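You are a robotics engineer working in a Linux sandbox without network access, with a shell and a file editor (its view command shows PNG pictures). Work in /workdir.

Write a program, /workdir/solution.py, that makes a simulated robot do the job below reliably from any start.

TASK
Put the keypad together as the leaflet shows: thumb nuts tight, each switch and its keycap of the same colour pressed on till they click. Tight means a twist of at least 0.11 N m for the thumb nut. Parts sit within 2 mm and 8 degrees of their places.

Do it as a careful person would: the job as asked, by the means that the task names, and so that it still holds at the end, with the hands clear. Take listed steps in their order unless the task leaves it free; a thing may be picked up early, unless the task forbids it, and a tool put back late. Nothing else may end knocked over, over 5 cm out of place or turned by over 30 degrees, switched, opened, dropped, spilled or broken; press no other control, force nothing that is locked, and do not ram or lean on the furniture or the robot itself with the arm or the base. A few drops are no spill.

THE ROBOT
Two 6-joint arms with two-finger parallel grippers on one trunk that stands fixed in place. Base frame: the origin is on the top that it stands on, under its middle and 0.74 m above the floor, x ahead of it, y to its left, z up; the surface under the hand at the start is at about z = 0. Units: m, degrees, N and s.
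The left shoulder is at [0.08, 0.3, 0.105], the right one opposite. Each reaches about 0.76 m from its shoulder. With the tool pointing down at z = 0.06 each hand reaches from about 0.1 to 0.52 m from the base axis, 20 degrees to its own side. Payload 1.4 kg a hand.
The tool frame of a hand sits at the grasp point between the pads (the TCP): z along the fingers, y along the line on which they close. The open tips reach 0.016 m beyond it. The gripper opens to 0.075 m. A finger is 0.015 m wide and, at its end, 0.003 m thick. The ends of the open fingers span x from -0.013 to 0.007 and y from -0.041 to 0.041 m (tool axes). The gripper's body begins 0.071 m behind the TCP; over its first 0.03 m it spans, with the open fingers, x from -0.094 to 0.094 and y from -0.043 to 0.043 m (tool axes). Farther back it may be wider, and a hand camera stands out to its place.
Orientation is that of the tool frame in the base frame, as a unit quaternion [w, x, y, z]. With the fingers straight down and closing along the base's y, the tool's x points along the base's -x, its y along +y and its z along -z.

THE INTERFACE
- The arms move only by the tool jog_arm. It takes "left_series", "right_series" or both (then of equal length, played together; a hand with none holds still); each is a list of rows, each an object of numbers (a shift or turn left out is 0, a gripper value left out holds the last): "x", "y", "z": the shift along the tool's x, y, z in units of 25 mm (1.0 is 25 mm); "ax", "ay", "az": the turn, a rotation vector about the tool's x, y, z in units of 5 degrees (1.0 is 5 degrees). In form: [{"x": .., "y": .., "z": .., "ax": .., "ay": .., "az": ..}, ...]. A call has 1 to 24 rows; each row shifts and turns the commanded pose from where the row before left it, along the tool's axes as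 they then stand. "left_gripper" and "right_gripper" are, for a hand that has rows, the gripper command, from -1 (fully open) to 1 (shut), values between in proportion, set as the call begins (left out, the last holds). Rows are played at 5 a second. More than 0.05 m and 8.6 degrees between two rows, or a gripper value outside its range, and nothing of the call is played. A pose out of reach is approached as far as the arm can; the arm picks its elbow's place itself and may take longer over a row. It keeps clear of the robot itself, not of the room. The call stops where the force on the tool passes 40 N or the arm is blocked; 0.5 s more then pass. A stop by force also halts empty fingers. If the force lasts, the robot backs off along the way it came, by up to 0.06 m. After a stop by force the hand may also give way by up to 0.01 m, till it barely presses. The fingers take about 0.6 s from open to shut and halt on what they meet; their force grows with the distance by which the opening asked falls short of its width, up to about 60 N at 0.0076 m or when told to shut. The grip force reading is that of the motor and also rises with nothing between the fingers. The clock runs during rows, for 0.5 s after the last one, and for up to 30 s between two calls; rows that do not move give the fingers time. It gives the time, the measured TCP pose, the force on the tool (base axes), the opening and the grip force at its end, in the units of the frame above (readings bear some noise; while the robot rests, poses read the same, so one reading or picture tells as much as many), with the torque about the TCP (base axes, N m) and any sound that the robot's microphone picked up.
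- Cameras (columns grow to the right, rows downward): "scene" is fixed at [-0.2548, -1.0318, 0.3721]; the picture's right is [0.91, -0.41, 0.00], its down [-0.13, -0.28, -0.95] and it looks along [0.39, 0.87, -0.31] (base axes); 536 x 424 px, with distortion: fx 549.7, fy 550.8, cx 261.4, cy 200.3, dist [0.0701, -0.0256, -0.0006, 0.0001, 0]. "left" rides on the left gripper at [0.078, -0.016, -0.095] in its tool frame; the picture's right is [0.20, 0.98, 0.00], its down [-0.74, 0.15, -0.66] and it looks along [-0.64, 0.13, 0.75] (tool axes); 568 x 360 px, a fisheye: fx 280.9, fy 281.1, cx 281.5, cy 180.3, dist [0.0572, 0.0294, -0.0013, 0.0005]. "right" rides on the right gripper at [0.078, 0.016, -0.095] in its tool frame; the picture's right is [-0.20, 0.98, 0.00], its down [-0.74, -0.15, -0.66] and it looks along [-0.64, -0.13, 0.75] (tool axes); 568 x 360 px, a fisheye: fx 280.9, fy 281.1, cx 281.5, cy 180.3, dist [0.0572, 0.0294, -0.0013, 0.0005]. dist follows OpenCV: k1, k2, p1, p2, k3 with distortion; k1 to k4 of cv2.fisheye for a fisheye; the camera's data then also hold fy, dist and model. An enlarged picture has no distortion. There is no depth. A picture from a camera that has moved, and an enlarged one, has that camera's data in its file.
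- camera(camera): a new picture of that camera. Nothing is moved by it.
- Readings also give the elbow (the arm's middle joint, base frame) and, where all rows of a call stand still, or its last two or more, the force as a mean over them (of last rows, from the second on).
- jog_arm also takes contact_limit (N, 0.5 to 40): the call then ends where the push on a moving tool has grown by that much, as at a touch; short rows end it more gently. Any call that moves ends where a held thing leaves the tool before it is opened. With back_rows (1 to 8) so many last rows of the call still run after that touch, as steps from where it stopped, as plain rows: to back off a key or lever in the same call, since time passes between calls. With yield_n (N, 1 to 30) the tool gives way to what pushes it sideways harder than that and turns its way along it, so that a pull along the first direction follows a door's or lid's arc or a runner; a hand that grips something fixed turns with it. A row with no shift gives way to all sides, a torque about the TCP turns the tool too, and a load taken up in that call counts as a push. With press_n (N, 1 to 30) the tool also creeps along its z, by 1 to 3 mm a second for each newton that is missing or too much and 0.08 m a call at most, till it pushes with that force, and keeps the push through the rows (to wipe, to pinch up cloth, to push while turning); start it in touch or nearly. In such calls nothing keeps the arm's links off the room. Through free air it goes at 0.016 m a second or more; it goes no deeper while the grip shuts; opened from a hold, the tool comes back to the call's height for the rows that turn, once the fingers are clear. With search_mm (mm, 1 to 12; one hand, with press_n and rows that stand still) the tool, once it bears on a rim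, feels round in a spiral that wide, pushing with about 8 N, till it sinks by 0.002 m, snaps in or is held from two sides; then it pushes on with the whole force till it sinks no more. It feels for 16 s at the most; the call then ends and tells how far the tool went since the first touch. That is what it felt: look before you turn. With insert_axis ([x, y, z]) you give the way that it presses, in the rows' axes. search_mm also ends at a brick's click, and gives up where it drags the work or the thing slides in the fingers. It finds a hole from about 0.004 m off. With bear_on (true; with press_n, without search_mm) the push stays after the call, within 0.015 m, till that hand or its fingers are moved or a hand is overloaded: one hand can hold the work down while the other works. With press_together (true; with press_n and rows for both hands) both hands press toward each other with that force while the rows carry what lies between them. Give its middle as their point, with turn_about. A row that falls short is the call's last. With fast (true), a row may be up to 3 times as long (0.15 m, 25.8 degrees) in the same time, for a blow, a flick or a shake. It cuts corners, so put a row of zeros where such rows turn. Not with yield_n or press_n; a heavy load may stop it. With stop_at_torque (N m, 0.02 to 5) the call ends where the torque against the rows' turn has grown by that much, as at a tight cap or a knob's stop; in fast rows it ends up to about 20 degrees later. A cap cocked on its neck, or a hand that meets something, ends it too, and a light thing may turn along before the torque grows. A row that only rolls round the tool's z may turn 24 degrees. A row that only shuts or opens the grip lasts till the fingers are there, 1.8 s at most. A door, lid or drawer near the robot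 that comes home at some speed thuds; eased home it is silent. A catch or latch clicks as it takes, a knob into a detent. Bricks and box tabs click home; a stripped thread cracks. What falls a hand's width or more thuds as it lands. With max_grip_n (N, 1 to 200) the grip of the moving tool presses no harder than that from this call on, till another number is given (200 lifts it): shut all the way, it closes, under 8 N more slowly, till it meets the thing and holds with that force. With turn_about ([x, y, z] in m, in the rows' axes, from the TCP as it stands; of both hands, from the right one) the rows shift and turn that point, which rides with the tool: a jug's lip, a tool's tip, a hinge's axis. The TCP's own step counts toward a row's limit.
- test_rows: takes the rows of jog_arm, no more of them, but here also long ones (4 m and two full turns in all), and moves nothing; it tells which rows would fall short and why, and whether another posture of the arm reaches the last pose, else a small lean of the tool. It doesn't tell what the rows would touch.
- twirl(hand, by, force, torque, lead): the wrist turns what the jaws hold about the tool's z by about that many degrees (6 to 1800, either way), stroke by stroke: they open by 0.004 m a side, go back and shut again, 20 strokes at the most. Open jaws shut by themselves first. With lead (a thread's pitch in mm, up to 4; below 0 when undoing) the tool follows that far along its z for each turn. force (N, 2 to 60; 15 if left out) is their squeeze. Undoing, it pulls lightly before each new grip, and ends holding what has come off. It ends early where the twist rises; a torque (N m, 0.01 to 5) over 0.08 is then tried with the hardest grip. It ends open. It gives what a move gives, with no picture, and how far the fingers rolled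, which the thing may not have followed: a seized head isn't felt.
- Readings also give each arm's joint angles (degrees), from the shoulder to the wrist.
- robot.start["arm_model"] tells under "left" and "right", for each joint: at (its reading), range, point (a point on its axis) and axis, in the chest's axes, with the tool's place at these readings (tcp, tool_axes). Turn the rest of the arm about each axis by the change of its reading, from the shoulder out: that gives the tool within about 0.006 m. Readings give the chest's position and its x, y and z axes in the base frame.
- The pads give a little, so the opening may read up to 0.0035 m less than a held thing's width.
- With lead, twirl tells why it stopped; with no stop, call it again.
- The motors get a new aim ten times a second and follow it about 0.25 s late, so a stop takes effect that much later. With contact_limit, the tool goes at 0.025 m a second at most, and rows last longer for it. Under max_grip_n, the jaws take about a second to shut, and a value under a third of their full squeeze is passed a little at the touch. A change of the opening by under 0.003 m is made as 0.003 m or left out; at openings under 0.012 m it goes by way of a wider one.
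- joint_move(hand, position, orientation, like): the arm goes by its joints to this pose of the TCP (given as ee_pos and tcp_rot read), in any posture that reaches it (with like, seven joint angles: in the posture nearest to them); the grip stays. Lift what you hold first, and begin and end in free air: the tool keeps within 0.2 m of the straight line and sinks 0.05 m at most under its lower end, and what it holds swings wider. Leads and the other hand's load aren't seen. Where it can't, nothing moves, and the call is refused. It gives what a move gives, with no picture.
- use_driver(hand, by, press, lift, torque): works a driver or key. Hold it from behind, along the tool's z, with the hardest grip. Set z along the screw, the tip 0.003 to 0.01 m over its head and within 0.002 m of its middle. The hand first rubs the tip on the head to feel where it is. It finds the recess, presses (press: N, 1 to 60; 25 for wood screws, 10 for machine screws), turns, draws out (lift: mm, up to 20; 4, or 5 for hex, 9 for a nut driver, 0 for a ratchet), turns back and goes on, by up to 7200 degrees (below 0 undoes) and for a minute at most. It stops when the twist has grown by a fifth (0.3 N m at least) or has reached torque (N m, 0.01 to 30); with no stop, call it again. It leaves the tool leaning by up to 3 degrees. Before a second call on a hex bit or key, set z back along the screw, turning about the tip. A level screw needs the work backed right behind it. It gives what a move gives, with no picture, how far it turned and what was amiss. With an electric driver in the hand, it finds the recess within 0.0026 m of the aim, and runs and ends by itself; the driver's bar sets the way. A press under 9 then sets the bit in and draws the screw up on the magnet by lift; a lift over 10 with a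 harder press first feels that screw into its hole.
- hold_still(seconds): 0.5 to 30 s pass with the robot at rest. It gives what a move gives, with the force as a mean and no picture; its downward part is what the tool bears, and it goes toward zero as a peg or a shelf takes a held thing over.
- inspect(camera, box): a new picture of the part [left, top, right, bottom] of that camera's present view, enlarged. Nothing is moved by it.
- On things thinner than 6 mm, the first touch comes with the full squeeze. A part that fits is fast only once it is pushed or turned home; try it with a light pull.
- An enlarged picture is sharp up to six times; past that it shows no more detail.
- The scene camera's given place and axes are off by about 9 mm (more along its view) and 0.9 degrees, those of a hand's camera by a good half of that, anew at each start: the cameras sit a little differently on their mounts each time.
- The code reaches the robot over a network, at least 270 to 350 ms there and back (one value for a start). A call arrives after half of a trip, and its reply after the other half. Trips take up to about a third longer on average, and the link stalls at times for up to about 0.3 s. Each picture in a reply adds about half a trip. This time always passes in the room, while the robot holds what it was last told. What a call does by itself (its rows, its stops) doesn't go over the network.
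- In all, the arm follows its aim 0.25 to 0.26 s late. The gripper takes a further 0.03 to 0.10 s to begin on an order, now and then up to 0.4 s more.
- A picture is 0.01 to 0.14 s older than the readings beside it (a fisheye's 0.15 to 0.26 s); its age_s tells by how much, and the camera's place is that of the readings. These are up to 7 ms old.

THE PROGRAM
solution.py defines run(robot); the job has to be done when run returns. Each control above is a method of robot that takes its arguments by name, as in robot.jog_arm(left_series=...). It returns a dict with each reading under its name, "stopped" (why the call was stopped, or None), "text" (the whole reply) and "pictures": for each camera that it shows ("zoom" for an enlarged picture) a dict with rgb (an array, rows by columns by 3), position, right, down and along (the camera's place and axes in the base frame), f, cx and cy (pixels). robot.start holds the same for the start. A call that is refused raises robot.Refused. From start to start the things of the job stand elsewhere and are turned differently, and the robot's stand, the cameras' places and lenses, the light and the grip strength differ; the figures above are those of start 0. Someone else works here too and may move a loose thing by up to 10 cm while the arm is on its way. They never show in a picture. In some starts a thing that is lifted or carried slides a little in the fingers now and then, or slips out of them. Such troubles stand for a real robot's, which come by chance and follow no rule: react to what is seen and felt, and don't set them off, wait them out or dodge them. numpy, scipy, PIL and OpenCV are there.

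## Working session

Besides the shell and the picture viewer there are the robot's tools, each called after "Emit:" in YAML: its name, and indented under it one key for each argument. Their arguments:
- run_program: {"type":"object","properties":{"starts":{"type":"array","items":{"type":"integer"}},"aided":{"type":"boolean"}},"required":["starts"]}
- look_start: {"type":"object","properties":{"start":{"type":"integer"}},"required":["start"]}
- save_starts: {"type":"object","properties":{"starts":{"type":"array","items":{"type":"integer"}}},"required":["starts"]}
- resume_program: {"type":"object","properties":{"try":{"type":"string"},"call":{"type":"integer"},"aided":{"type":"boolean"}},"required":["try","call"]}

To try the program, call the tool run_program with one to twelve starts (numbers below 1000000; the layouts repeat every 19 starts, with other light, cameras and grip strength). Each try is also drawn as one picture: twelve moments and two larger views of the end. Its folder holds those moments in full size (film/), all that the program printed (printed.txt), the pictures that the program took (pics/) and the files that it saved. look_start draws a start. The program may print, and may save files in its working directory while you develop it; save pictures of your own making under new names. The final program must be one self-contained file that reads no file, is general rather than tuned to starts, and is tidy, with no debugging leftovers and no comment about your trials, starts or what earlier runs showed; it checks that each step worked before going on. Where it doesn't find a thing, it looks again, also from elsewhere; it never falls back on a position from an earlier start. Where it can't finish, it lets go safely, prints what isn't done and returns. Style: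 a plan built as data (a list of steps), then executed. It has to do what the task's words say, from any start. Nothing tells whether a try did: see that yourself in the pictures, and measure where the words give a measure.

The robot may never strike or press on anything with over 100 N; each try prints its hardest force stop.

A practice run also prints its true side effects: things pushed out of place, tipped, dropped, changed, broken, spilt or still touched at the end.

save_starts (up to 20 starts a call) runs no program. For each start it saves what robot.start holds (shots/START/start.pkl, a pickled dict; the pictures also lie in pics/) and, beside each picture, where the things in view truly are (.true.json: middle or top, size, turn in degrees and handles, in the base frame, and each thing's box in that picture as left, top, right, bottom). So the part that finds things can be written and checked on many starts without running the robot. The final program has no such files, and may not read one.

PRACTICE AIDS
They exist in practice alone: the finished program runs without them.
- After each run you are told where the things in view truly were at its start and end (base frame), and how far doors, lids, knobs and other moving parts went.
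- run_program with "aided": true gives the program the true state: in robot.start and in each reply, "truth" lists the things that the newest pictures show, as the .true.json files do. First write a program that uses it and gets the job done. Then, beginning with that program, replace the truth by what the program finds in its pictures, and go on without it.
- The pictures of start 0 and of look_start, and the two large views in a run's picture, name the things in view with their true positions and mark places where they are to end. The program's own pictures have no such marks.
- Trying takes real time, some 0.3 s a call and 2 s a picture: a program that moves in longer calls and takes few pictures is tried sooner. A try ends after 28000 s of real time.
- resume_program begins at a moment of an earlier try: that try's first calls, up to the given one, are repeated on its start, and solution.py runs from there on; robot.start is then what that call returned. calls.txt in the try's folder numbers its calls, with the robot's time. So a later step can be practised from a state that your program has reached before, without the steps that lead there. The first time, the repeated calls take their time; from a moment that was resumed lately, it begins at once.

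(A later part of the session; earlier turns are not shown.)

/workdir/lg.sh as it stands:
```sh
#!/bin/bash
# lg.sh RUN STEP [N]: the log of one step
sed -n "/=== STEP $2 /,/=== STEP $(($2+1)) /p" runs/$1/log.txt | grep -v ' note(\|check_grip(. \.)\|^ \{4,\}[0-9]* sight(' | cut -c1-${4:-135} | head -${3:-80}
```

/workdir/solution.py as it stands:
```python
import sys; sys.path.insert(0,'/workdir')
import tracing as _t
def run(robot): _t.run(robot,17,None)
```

Emit:
run_program:
  starts: [0,2,4,5,8,14]

```text
start 0: the program ran to its end; ended at 3427 s after 2374 calls; force stops 0; side effects: none; picture: runs/036_start0/film.png
truly, at the start (base frame, m): keypad case middle [0.333, -0.187, 0.015], turned -72.0 degrees; circuit board middle [0.352, 0.06, 0.013], turned -90.0 degrees; switch plate middle [0.334, -0.424, 0.016], turned -90.0 degrees; thumb nut middle [0.151, 0.158, 0.012], turned -114.0 degrees; thumb nut middle [0.402, -0.426, 0.006], turned -81.0 degrees; red switch middle [0.107, 0.104, 0.008], turned -6.0 degrees; orange switch middle [0.205, -0.154, 0.008], turned 74.0 degrees; yellow switch middle [0.323, 0.15, 0.014], turned 28.0 degrees; green switch middle [0.307, -0.037, 0.014], turned 131.0 degrees; blue switch middle [0.038, -0.102, 0.008], turned -143.0 degrees; purple switch middle [0.437, 0.056, 0.008], turned 127.0 degrees; red keycap middle [0.286, -0.471, 0.012], turned 30.0 degrees; orange keycap middle [0.226, -0.254, 0.006], turned -160.0 degrees; yellow keycap middle [0.143, -0.448, 0.012], turned 45.0 degrees; green keycap middle [0.088, -0.445, 0.006], turned -156.0 degrees; blue keycap middle [0.245, -0.206, 0.006], turned 35.0 degrees
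truly, at the end (base frame, m): keypad case middle [0.314, -0.204, 0.015], turned -86.0 degrees; circuit board middle [0.316, -0.204, 0.014], turned -86.0 degrees; switch plate middle [0.314, -0.204, 0.02], turned 94.0 degrees; thumb nut middle [0.319, -0.29, 0.028], turned -41.0 degrees; thumb nut middle [0.309, -0.118, 0.028], turned 154.0 degrees; red switch middle [0.311, -0.157, 0.025], turned 94.0 degrees; orange switch middle [0.312, -0.176, 0.025], turned 94.0 degrees; yellow switch middle [0.313, -0.195, 0.025], turned 93.0 degrees; green switch middle [0.315, -0.214, 0.025], turned 4.0 degrees; blue switch middle [0.316, -0.233, 0.025], turned 94.0 degrees; purple switch middle [0.317, -0.252, 0.025], turned 4.0 degrees; red keycap middle [0.311, -0.157, 0.035], turned -176.0 degrees; orange keycap middle [0.312, -0.176, 0.035], turned 3.0 degrees; yellow keycap middle [0.313, -0.195, 0.035], turned -176.0 degrees; green keycap middle [0.315, -0.214, 0.035], turned -87.0 degrees; blue keycap middle [0.245, -0.206, 0.006], turned 35.0 degrees
tighten the brass nut: the fingers didn't close on the nut
click the purple switch: the purple switch can't be made out in the fingers
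click the green keycap: it doesn't lie on its seat
click the green keycap: the green keycap isn't to be found
click the green keycap: the green keycap isn't to be found
click the green keycap: the green keycap isn't to be found
click the green keycap: the green keycap isn't to be found
click the green keycap: the green keycap isn't to be found
click the green keycap: the green keycap isn't to be found
click the green keycap: the green keycap isn't to be found
undone 3

start 2: the program ran to its end; ended at 830 s after 542 calls; force stops 0; side effects: none; picture: runs/036_start2/film.png
truly, at the start (base frame, m): keypad case middle [0.3, 0.07, 0.015], turned -90.0 degrees; circuit board middle [0.397, 0.344, 0.013], turned -95.0 degrees; switch plate middle [0.347, -0.177, 0.016], turned -92.0 degrees; thumb nut middle [0.249, 0.201, 0.006], turned -30.0 degrees; thumb nut middle [0.364, -0.013, 0.006], turned -152.0 degrees; orange switch middle [0.449, 0.172, 0.008], turned -173.0 degrees; yellow switch middle [0.159, 0.279, 0.006], turned -13.0 degrees; green switch middle [0.39, 0.436, 0.014], turned -4.0 degrees; blue switch middle [0.29, 0.214, 0.008], turned -134.0 degrees; purple switch middle [0.107, 0.112, 0.008], turned -5.0 degrees; red keycap middle [0.432, -0.024, 0.006], turned 157.0 degrees; orange keycap middle [0.338, -0.312, 0.006], turned 57.0 degrees; yellow keycap middle [0.244, 0.037, 0.006], turned -173.0 degrees; green keycap middle [0.202, -0.254, 0.012], turned -58.0 degrees; blue keycap middle [0.132, -0.122, 0.01], turned 120.0 degrees; purple keycap middle [0.166, -0.017, 0.006], turned 84.0 degrees
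truly, at the end (base frame, m): keypad case middle [0.299, 0.07, 0.015], turned -91.0 degrees; circuit board middle [0.301, 0.07, 0.014], turned -91.0 degrees; switch plate middle [0.299, 0.07, 0.02], turned -91.0 degrees; thumb nut middle [0.301, 0.156, 0.028], turned 36.0 degrees; thumb nut middle [0.297, -0.016, 0.028], turned -3.0 degrees; red switch middle [0.119, 0.365, 0.008], turned -171.0 degrees; orange switch middle [0.449, 0.172, 0.008], turned -173.0 degrees; yellow switch middle [0.159, 0.279, 0.006], turned -13.0 degrees; green switch middle [0.39, 0.436, 0.014], turned -4.0 degrees; blue switch middle [0.29, 0.214, 0.008], turned -134.0 degrees; purple switch middle [0.107, 0.112, 0.008], turned -5.0 degrees; red keycap middle [0.432, -0.024, 0.006], turned 157.0 degrees; orange keycap middle [0.338, -0.312, 0.006], turned 57.0 degrees; yellow keycap middle [0.244, 0.037, 0.006], turned -173.0 degrees; green keycap middle [0.202, -0.254, 0.012], turned -58.0 degrees; blue keycap middle [0.132, -0.122, 0.01], turned 120.0 degrees
click the red switch: the left arm finds no safe way
click the red switch: the left arm finds no safe way
click the red switch: the left arm finds no safe way
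click the red switch: the left arm finds no safe way
click the red switch: the left arm finds no safe way
click the red switch: the left arm finds no safe way
click the red switch: the left arm finds no safe way
click the red switch: the left arm finds no safe way
undone 12

start 4: the program ran to its end; ended at 367 s after 270 calls; force stops 0; side effects: none; picture: runs/036_start4/film.png
truly, at the start (base frame, m): keypad case middle [0.426, 0.211, 0.015], turned 78.0 degrees; circuit board middle [0.472, 0.452, 0.013], turned -87.0 degrees; switch plate middle [0.443, -0.019, 0.016], turned -92.0 degrees; thumb nut middle [0.181, 0.2, 0.006], turned -67.0 degrees; thumb nut middle [0.146, 0.146, 0.006], turned 122.0 degrees; red switch middle [0.393, 0.494, 0.014], turned 145.0 degrees; yellow switch middle [0.41, 0.539, 0.014], turned -4.0 degrees; blue switch middle [0.306, 0.593, 0.008], turned -9.0 degrees; purple switch middle [0.406, 0.331, 0.006], turned -78.0 degrees; red keycap middle [0.059, 0.059, 0.006], turned 50.0 degrees; orange keycap middle [0.259, 0.154, 0.006], turned 146.0 degrees; yellow keycap middle [0.57, -0.033, 0.006], turned 125.0 degrees; green keycap middle [0.353, 0.071, 0.012], turned 49.0 degrees; blue keycap middle [0.519, -0.099, 0.006], turned 164.0 degrees; purple keycap middle [0.182, 0.279, 0.006], turned 1.0 degrees; cell middle [0.37, -0.34, 0.015], turned -90.0 degrees
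truly, at the end (base frame, m): keypad case middle [0.397, 0.197, 0.015], turned 79.0 degrees; circuit board middle [0.394, 0.197, 0.014], turned 79.0 degrees; switch plate middle [0.443, -0.019, 0.016], turned -92.0 degrees; thumb nut middle [0.181, 0.2, 0.006], turned -67.0 degrees; thumb nut middle [0.146, 0.146, 0.006], turned 122.0 degrees; red switch middle [0.393, 0.494, 0.014], turned 145.0 degrees; orange switch middle [0.181, 0.537, 0.008], turned 125.0 degrees; yellow switch middle [0.41, 0.539, 0.014], turned -4.0 degrees; purple switch middle [0.406, 0.331, 0.006], turned -78.0 degrees; red keycap middle [0.059, 0.059, 0.006], turned 50.0 degrees; orange keycap middle [0.259, 0.154, 0.006], turned 146.0 degrees; yellow keycap middle [0.57, -0.033, 0.006], turned 125.0 degrees; green keycap middle [0.353, 0.071, 0.012], turned 49.0 degrees; blue keycap middle [0.519, -0.099, 0.006], turned 164.0 degrees; purple keycap middle [0.182, 0.279, 0.006], turned 1.0 degrees; cell middle [0.37, -0.34, 0.015], turned -90.0 degrees
lay the plate: there is no way to take it
lay the plate: there is no way to take it
lay the plate: there is no way to take it
lay the plate: there is no way to take it
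lay the plate: there is no way to take it
lay the plate: there is no way to take it
lay the plate: there is no way to take it
lay the plate: there is no way to take it
undone 15

start 5: the program ran to its end; ended at 376 s after 296 calls; force stops 0; side effects: none; picture: runs/036_start5/film.png
truly, at the start (base frame, m): keypad case middle [0.356, 0.216, 0.015], turned -95.0 degrees; circuit board middle [0.452, 0.46, 0.013], turned -90.0 degrees; switch plate middle [0.45, -0.02, 0.016], turned -90.0 degrees; thumb nut middle [0.504, 0.455, 0.006], turned -40.0 degrees; thumb nut middle [0.356, -0.132, 0.008], turned 0.0 degrees; red switch middle [0.297, 0.394, 0.014], turned -88.0 degrees; orange switch middle [0.457, 0.191, 0.008], turned 150.0 degrees; yellow switch middle [0.295, 0.29, 0.008], turned 16.0 degrees; green switch middle [0.207, 0.423, 0.008], turned 121.0 degrees; blue switch middle [0.467, 0.368, 0.014], turned 136.0 degrees; purple switch middle [0.394, 0.477, 0.014], turned -153.0 degrees; red keycap middle [0.499, -0.012, 0.009], turned -63.0 degrees; orange keycap middle [0.309, -0.113, 0.012], turned -152.0 degrees; yellow keycap middle [0.57, -0.036, 0.006], turned -6.0 degrees; green keycap middle [0.276, 0.247, 0.006], turned -173.0 degrees; blue keycap middle [0.223, -0.148, 0.006], turned -15.0 degrees
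truly, at the end (base frame, m): keypad case middle [0.356, 0.216, 0.015], turned -95.0 degrees; circuit board middle [0.452, 0.46, 0.013], turned -90.0 degrees; switch plate middle [0.45, -0.02, 0.016], turned -90.0 degrees; thumb nut middle [0.504, 0.455, 0.006], turned -40.0 degrees; thumb nut middle [0.356, -0.132, 0.008], turned 0.0 degrees; red switch middle [0.297, 0.394, 0.014], turned -88.0 degrees; orange switch middle [0.457, 0.191, 0.008], turned 150.0 degrees; yellow switch middle [0.295, 0.29, 0.008], turned 16.0 degrees; green switch middle [0.207, 0.423, 0.008], turned 121.0 degrees; blue switch middle [0.467, 0.368, 0.014], turned 136.0 degrees; purple switch middle [0.394, 0.477, 0.014], turned -153.0 degrees; red keycap middle [0.499, -0.012, 0.009], turned -63.0 degrees; orange keycap middle [0.309, -0.113, 0.012], turned -152.0 degrees; yellow keycap middle [0.57, -0.036, 0.006], turned -6.0 degrees; green keycap middle [0.276, 0.247, 0.006], turned -173.0 degrees; blue keycap middle [0.223, -0.148, 0.006], turned -15.0 degrees
lay the board: the fingers didn't close on the board
lay the board: the fingers didn't close on the board
lay the board: the fingers didn't close on the board
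lay the board: the fingers didn't close on the board
lay the board: the fingers didn't close on the board
lay the board: the fingers didn't close on the board
lay the board: the fingers didn't close on the board
lay the board: the fingers didn't close on the board
undone 16

start 8: the program ran to its end; ended at 420 s after 310 calls; force stops 0; side effects: none; picture: runs/036_start8/film.png
truly, at the start (base frame, m): keypad case middle [0.395, -0.024, 0.015], turned -17.0 degrees; circuit board middle [0.462, 0.166, 0.013], turned -85.0 degrees; switch plate middle [0.45, -0.32, 0.016], turned -90.0 degrees; thumb nut middle [0.301, 0.263, 0.008], turned -175.0 degrees; thumb nut middle [0.341, -0.427, 0.007], turned -157.0 degrees; orange switch middle [0.36, -0.188, 0.008], turned 55.0 degrees; yellow switch middle [0.388, -0.131, 0.008], turned 71.0 degrees; green switch middle [0.171, -0.08, 0.008], turned -116.0 degrees; blue switch middle [0.303, 0.127, 0.014], turned -15.0 degrees; purple switch middle [0.276, 0.213, 0.014], turned 20.0 degrees; red keycap middle [0.501, -0.121, 0.006], turned 88.0 degrees; orange keycap middle [0.25, -0.026, 0.006], turned 4.0 degrees; yellow keycap middle [0.318, -0.128, 0.006], turned -37.0 degrees; green keycap middle [0.397, -0.376, 0.012], turned 95.0 degrees; blue keycap middle [0.497, -0.344, 0.009], turned -101.0 degrees; purple keycap middle [0.231, -0.167, 0.006], turned -37.0 degrees
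truly, at the end (base frame, m): keypad case middle [0.357, -0.063, 0.015], turned -18.0 degrees; circuit board middle [0.358, -0.062, 0.014], turned -18.0 degrees; switch plate middle [0.495, -0.321, 0.007], turned -83.0 degrees; thumb nut middle [0.301, 0.263, 0.008], turned -175.0 degrees; thumb nut middle [0.341, -0.427, 0.007], turned -157.0 degrees; red switch middle [0.166, 0.095, 0.008], turned -92.0 degrees; orange switch middle [0.36, -0.188, 0.008], turned 55.0 degrees; yellow switch middle [0.388, -0.131, 0.008], turned 71.0 degrees; green switch middle [0.171, -0.08, 0.008], turned -116.0 degrees; blue switch middle [0.303, 0.127, 0.014], turned -15.0 degrees; purple switch middle [0.276, 0.213, 0.014], turned 20.0 degrees; red keycap middle [0.501, -0.121, 0.006], turned 88.0 degrees; orange keycap middle [0.25, -0.026, 0.006], turned 4.0 degrees; yellow keycap middle [0.318, -0.128, 0.006], turned -37.0 degrees; green keycap middle [0.397, -0.376, 0.012], turned 95.0 degrees; blue keycap middle [0.525, -0.341, 0.006], turned -71.0 degrees
lay the plate: the fingers didn't close on the plate
lay the plate: the fingers didn't close on the plate
lay the plate: there is no way to take it
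lay the plate: there is no way to take it
lay the plate: there is no way to take it
lay the plate: there is no way to take it
lay the plate: there is no way to take it
lay the plate: there is no way to take it
undone 15

start 14: the program ran to its end; ended at 2549 s after 1746 calls; force stops 0; side effects: none; picture: runs/036_start14/film.png
truly, at the start (base frame, m): keypad case middle [0.232, -0.227, 0.015], turned -10.0 degrees; circuit board middle [0.465, 0.052, 0.013], turned -92.0 degrees; switch plate middle [0.459, -0.435, 0.016], turned -93.0 degrees; thumb nut middle [0.117, 0.015, 0.006], turned -175.0 degrees; thumb nut middle [0.128, -0.386, 0.006], turned -77.0 degrees; red switch middle [0.436, -0.122, 0.008], turned -138.0 degrees; orange switch middle [0.382, 0.145, 0.014], turned -19.0 degrees; yellow switch middle [0.329, 0.153, 0.014], turned 132.0 degrees; green switch middle [0.302, -0.089, 0.008], turned 13.0 degrees; blue switch middle [0.261, -0.144, 0.008], turned -22.0 degrees; purple switch middle [0.49, -0.214, 0.008], turned -176.0 degrees; red keycap middle [0.406, -0.266, 0.006], turned -21.0 degrees; orange keycap middle [0.196, -0.555, 0.006], turned 45.0 degrees; yellow keycap middle [0.174, -0.299, 0.006], turned -146.0 degrees; green keycap middle [0.449, -0.179, 0.006], turned -7.0 degrees; blue keycap middle [0.506, -0.408, 0.01], turned -11.0 degrees
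truly, at the end (base frame, m): keypad case middle [0.217, -0.178, 0.015], turned -12.0 degrees; circuit board middle [0.218, -0.176, 0.014], turned -12.0 degrees; switch plate middle [0.217, -0.178, 0.02], turned -12.0 degrees; thumb nut middle [0.302, -0.195, 0.028], turned 21.0 degrees; red switch middle [0.171, -0.168, 0.025], turned 79.0 degrees; orange switch middle [0.189, -0.172, 0.025], turned -101.0 degrees; yellow switch middle [0.208, -0.176, 0.025], turned 79.0 degrees; green switch middle [0.227, -0.18, 0.025], turned -12.0 degrees; blue switch middle [0.245, -0.184, 0.025], turned -101.0 degrees; purple switch middle [0.264, -0.187, 0.025], turned -102.0 degrees; red keycap middle [0.171, -0.168, 0.035], turned 168.0 degrees; orange keycap middle [0.189, -0.172, 0.035], turned 78.0 degrees; yellow keycap middle [0.208, -0.176, 0.035], turned -102.0 degrees; green keycap middle [0.227, -0.18, 0.035], turned -102.0 degrees; blue keycap middle [0.245, -0.184, 0.035], turned -12.0 degrees; purple keycap middle [0.406, -0.512, 0.012], turned 69.0 degrees
tighten the brass nut: the fingers didn't close on the brass nut
tighten the brass nut: the fingers didn't close on the brass nut
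tighten the brass nut: the fingers didn't close on the brass nut
tighten the brass nut: the fingers didn't close on the brass nut
tighten the brass nut: the fingers didn't close on the brass nut
click the purple keycap: it isn't where it was
click the purple keycap: it isn't where it was
click the purple keycap: it isn't where it was
click the purple keycap: it isn't where it was
click the purple keycap: it isn't where it was
click the purple keycap: it isn't where it was
click the purple keycap: it isn't where it was
click the purple keycap: it isn't where it was
undone 1
```

```bash
cd /workdir; cat /tmp/mem.txt | cut -c1-90 | head -8; grep -h UNDONE runs/036_*/log.txt; ./lg.sh 036_start5 1 30; ./lg.sh 036_start8 2 26; ./lg.sh 036_start4 2 8;  ./lg.sh 036_start2 5 8
```

```text
Mem:            3984         369        3489          13         353        3615
 05:01:02 up  6:53,  0 users,  load average: 0.00, 0.01, 0.00
Mem:            3984        1624        1700          13         893        2359
 05:05:02 up  6:57,  0 users,  load average: 1.02, 0.65, 0.27
Mem:            3984         906        2841          13         470        3077
 05:09:02 up  7:01,  0 users,  load average: 0.08, 0.38, 0.25
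Mem:            3984         928        2772          13         517        3055
 05:13:02 up  7:05,  0 users,  load average: 0.04, 0.21, 0.20
UNDONE 3 call 2374 real 2711
UNDONE 1 call 1746 real 2191
UNDONE 12 call 542 real 775
UNDONE 15 call 270 real 309
UNDONE 16 call 296 real 270
UNDONE 15 call 310 real 346
=== STEP 1 lay the board call 146 t 180 real 154
146 choose(lay the board [board]) -> [board L g(180,0,30)]  
146 approach(L board g(180,0,30))
  151 travel(L <448 424 74 h-90 t0>) -> None  
  152 open(L 0.042) -> None F[0.2, 0.5, -1.0] w42.3 tw 0.00 
  153 refit board 1.04 n537 d [-1.2  4.5 -0.1 -0.2 -0.2  0. ]
153 pick(L board g(180,0,30))
  154 settle(L <452 427 49 h-90 t0> 0.0015 2) -> None [-0.8 -0.6 -0.9  0.2 -0.1 -0.1] 
  155 refit board 1.03 n537 d [ 0.  -0.2 -0.3 -0.1  0.1  0. ]
  156 settle(L <452 427 36 h-90 t0> 0.0015 2) -> None [ 0.1  1.1 -0.3 -0.  -0.  -0. ] 
  157 refit board 1.04 n537 d [ 0.1 -0.1  0.1 -0.1 -0.1  0. ]
  159 settle(L <452 427 29 h-90 t0>) -> None [-0.1 -0.2  0.  -0.   0.1 -0. ] 
  160 shut(L 40) -> None F[1.8, -0.1, 0.3] w0.0 
  !! pick the fingers didn't close on the board
PRINT lay the board: the fingers didn't close on the board
162 open(L 0.012) -> None F[0.9, -1.0, 0.8] w12.0 tw 0.00 
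163 settle(L <451 426 57 h-90 t0> 0.006 3) -> None [-0.5 -0.9  4.3 -0.5  0.2  0. ] 
164 choose(lay the board [board]) -> [board L g(0,0,30)]  
164 approach(L board g(0,0,30))
  167 travel(L <452 484 74 h90 t0>) -> None  
  168 open(L 0.042) -> None F[0.3, 0.9, 0.3] w42.0 tw 0.03 
  169 refit board 1.04 n536 d [-7.2 -4.8  0.4  0.2 -0.2 -0.2]
169 pick(L board g(0,0,30))
  171 settle(L <448 490 49 h90 t0> 0.0015 2) -> None [ 0.2 -0.9 -1.  -0.1 -0.1 -0.2] 
  172 refit board 1.03 n537 d [-1.5 -0.9  0.1 -0.1 -0.   0.4]
  174 settle(L <447 491 36 h90 t0> 0.0015 2) -> None [-0.3  0.4  1.4  0.1 -0.  -0.2] 
  175 refit board 1.04 n537 d [ 0.9  0.4  0.3  0.1  0.1 -0.2]
  176 settle(L <447 490 30 h90 t0>) -> None [ 0.3 -0.6 -0.1  0.2 -0.1 -0. ] 
  177 shut(L 40) -> None F[-1.7, -0.7, -1.6] w0.0 
  !! pick the fingers didn't close on the board
=== STEP 2 lay the plate call 228 t 304 real 263
228 choose(lay the plate [plate]) -> [plate R g(0,0,30)]  
228 approach(R plate g(0,0,30))
  233 travel(R <446 -297 75 h90 t0>) -> None  
  234 open(R 0.046) -> None F[-0.8, 0.0, -0.1] w45.6 tw 0.02 
  235 refit plate 0.97 n573 d [-12.6  -1.5   0.3   0.5  -0.4   0.3]
235 pick(R plate g(0,0,30))
  237 settle(R <444 -286 50 h90 t0> 0.0015 2) -> None [ 1.  -0.8  0.7  0.1 -0.  -0. ] 
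  238 refit plate 0.91 n600 d [ 0.2  0.5 -0.3 -0.3 -0.1  0. ]
  240 settle(R <445 -287 36 h90 t0> 0.0015 2) -> None [ 0.7 -1.   1.6  0.2 -0.   0.1] 
  241 refit plate 0.90 n600 d [ 0.6  0.1  0.2 -0.2 -0.  -0.1]
  245 settle(R <445 -287 30 h90 t0>) -> None [ 0.2  1.  -0.4 -0.2  0.   0.1] 
  246 shut(R 40) -> None F[0.0, 0.5, 1.8] w0.1 
  !! pick the fingers didn't close on the plate
PRINT lay the plate: the fingers didn't close on the plate
249 open(R 0.0121) -> None F[-0.9, 0.0, 1.2] w12.2 tw 0.01 
251 settle(R <446 -286 61 h90 t0> 0.006 3) -> None [-0.4  0.4 -1.8 -0.2 -0.2 -0. ] 
251 choose(lay the plate [plate]) -> [plate R g(180,0,30)]  
251 approach(R plate g(180,0,30))
  254 travel(R <445 -345 75 h-90 t0>) -> None  
  255 open(R 0.046) -> None F[-1.5, -0.4, 0.1] w46.2 tw -0.02 
  256 refit plate 1.00 n654 d [ 6.6 16.7 -0.2  0.5  1.  -2.4]
256 choose(lay the plate [plate]) -> [plate R g(0,0,30)]  
256 approach(R plate g(0,0,30))
  259 travel(R <463 -293 74 h87 t0>) -> None  
  260 open(R 0.046) -> None F[-1.4, -0.3, -0.3] w46.2 tw 0.01 
=== STEP 2 lay the plate call 194 t 255 real 229
194 choose(lay the plate [plate]) -> [plate R g(180,-24,76)]  
194 approach(R plate g(180,-24,76))
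  199 travel(R <14 -501 112 h0 t20>) -> None  
  200 open(R 0.046) -> None F[0.4, 0.2, 0.0] w45.5 tw -0.01 
  201 refit plate 0.57 n530 d [-54.5 -18.7 -10.5   1.1  -1.1  -0.3]
201 search([plate])
  202 open(R 0.013) -> None F[-1.0, -1.5, 0.4] w12.5 tw 0.03 
=== STEP 5 click the red switch call 460 t 776 real 745
460 choose(click the red switch [red switch]) -> [red switch L g(0,24,0)]  
460 approach(L red switch g(0,24,0))
    [463 test_rows] None ["left hand would fall short: row 10 (row 10: the arm would meet the robot's body; short by 0.008 m and 4.0 de
    [464 test_rows] None ["left hand would fall short: row 11 (row 11: the arm would meet the robot's body; short by 0.008 m and 4.0 de
    [465 test_rows] None ["left hand would fall short: row 14 (row 14: the arm would meet the robot's body; short by 0.008 m and 4.0 de
    [466 test_rows] None ["left hand would fall short: row 12 (row 12: the arm would meet the robot's body; short by 0.015 m and 4.0 de
    [467 test_rows] None ["left hand would fall short: row 13 (row 13: the arm would meet the robot's body; short by 0.015 m and 4.0 de
```

```bash
cd /workdir; ls; wc -l src/*.py; ls runs | tail -20; cat dv.sh; cat lg.sh; cat ed.py
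```

```text
__pycache__
dev.py
dev2.py
dv.sh
e1.py
ed.py
exp.py
fing.pkl
geo.py
kin.py
lg.sh
lib.py
mont.py
o1.txt
o2.txt
pics
rect.py
runs
shots
solution.py
src
start0
t1.py
t10.py
t11.py
t12.py
t13.py
t14.py
t15.py
t16.py
t17.py
t18.py
t19.py
t2.py
t20.py
t21.py
t3.py
t4.py
t5.py
t6.py
t7.py
t8.py
t9.py
tracing.py
v
x1.py
x2.py
x_boardplate.py
x_cap.py
x_switch.py
    98 src/a_geom.py
   195 src/b_shapes.py
   242 src/c_fit.py
    73 src/d_chain.py
   314 src/e_arm.py
   163 src/f_find.py
   242 src/g_room.py
   270 src/h_plan.py
   200 src/i_eyes.py
   293 src/j_hands.py
   184 src/k_job.py
  2274 total
029_start0
029_start15
029_start2
029_start4
030_start0
030_start2
031_start0
031_start2
031_start3
032_start2
033_start2
034_start2
034_start5
035_start2
036_start0
036_start14
036_start2
036_start4
036_start5
036_start8
#!/bin/bash
# usage: dv.sh LAST [RESUME]
cat > /workdir/solution.py <<F
import sys; sys.path.insert(0,'/workdir')
import trace as _t
def run(robot): _t.run(robot,$1,${2:-None})
F
sed -i 's/import trace as/import tracing as/' /workdir/solution.py
#!/bin/bash
# lg.sh RUN STEP [N]: the log of one step
sed -n "/=== STEP $2 /,/=== STEP $(($2+1)) /p" runs/$1/log.txt | grep -v ' note(\|check_grip(. \.)\|^ \{4,\}[0-9]* sight(' | cut -c1-${4:-135} | head -${3:-80}
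def sub(f,a,b,n=1):
    f='/workdir/'+(f if '.' in f else 'src/'+f+'.py'); s=open(f).read(); assert a in s,(f,a); assert n!=1 or s.count(a)==1,('many',a); open(f,'w').write(s.replace(a,b))
def between(f,a,b,new):
    f='/workdir/'+(f if '.' in f else 'src/'+f+'.py'); s=open(f).read(); i=s.index(a); j=s.index(b,i) if b else len(s); open(f,'w').write(s[:i]+new+s[j:])
```

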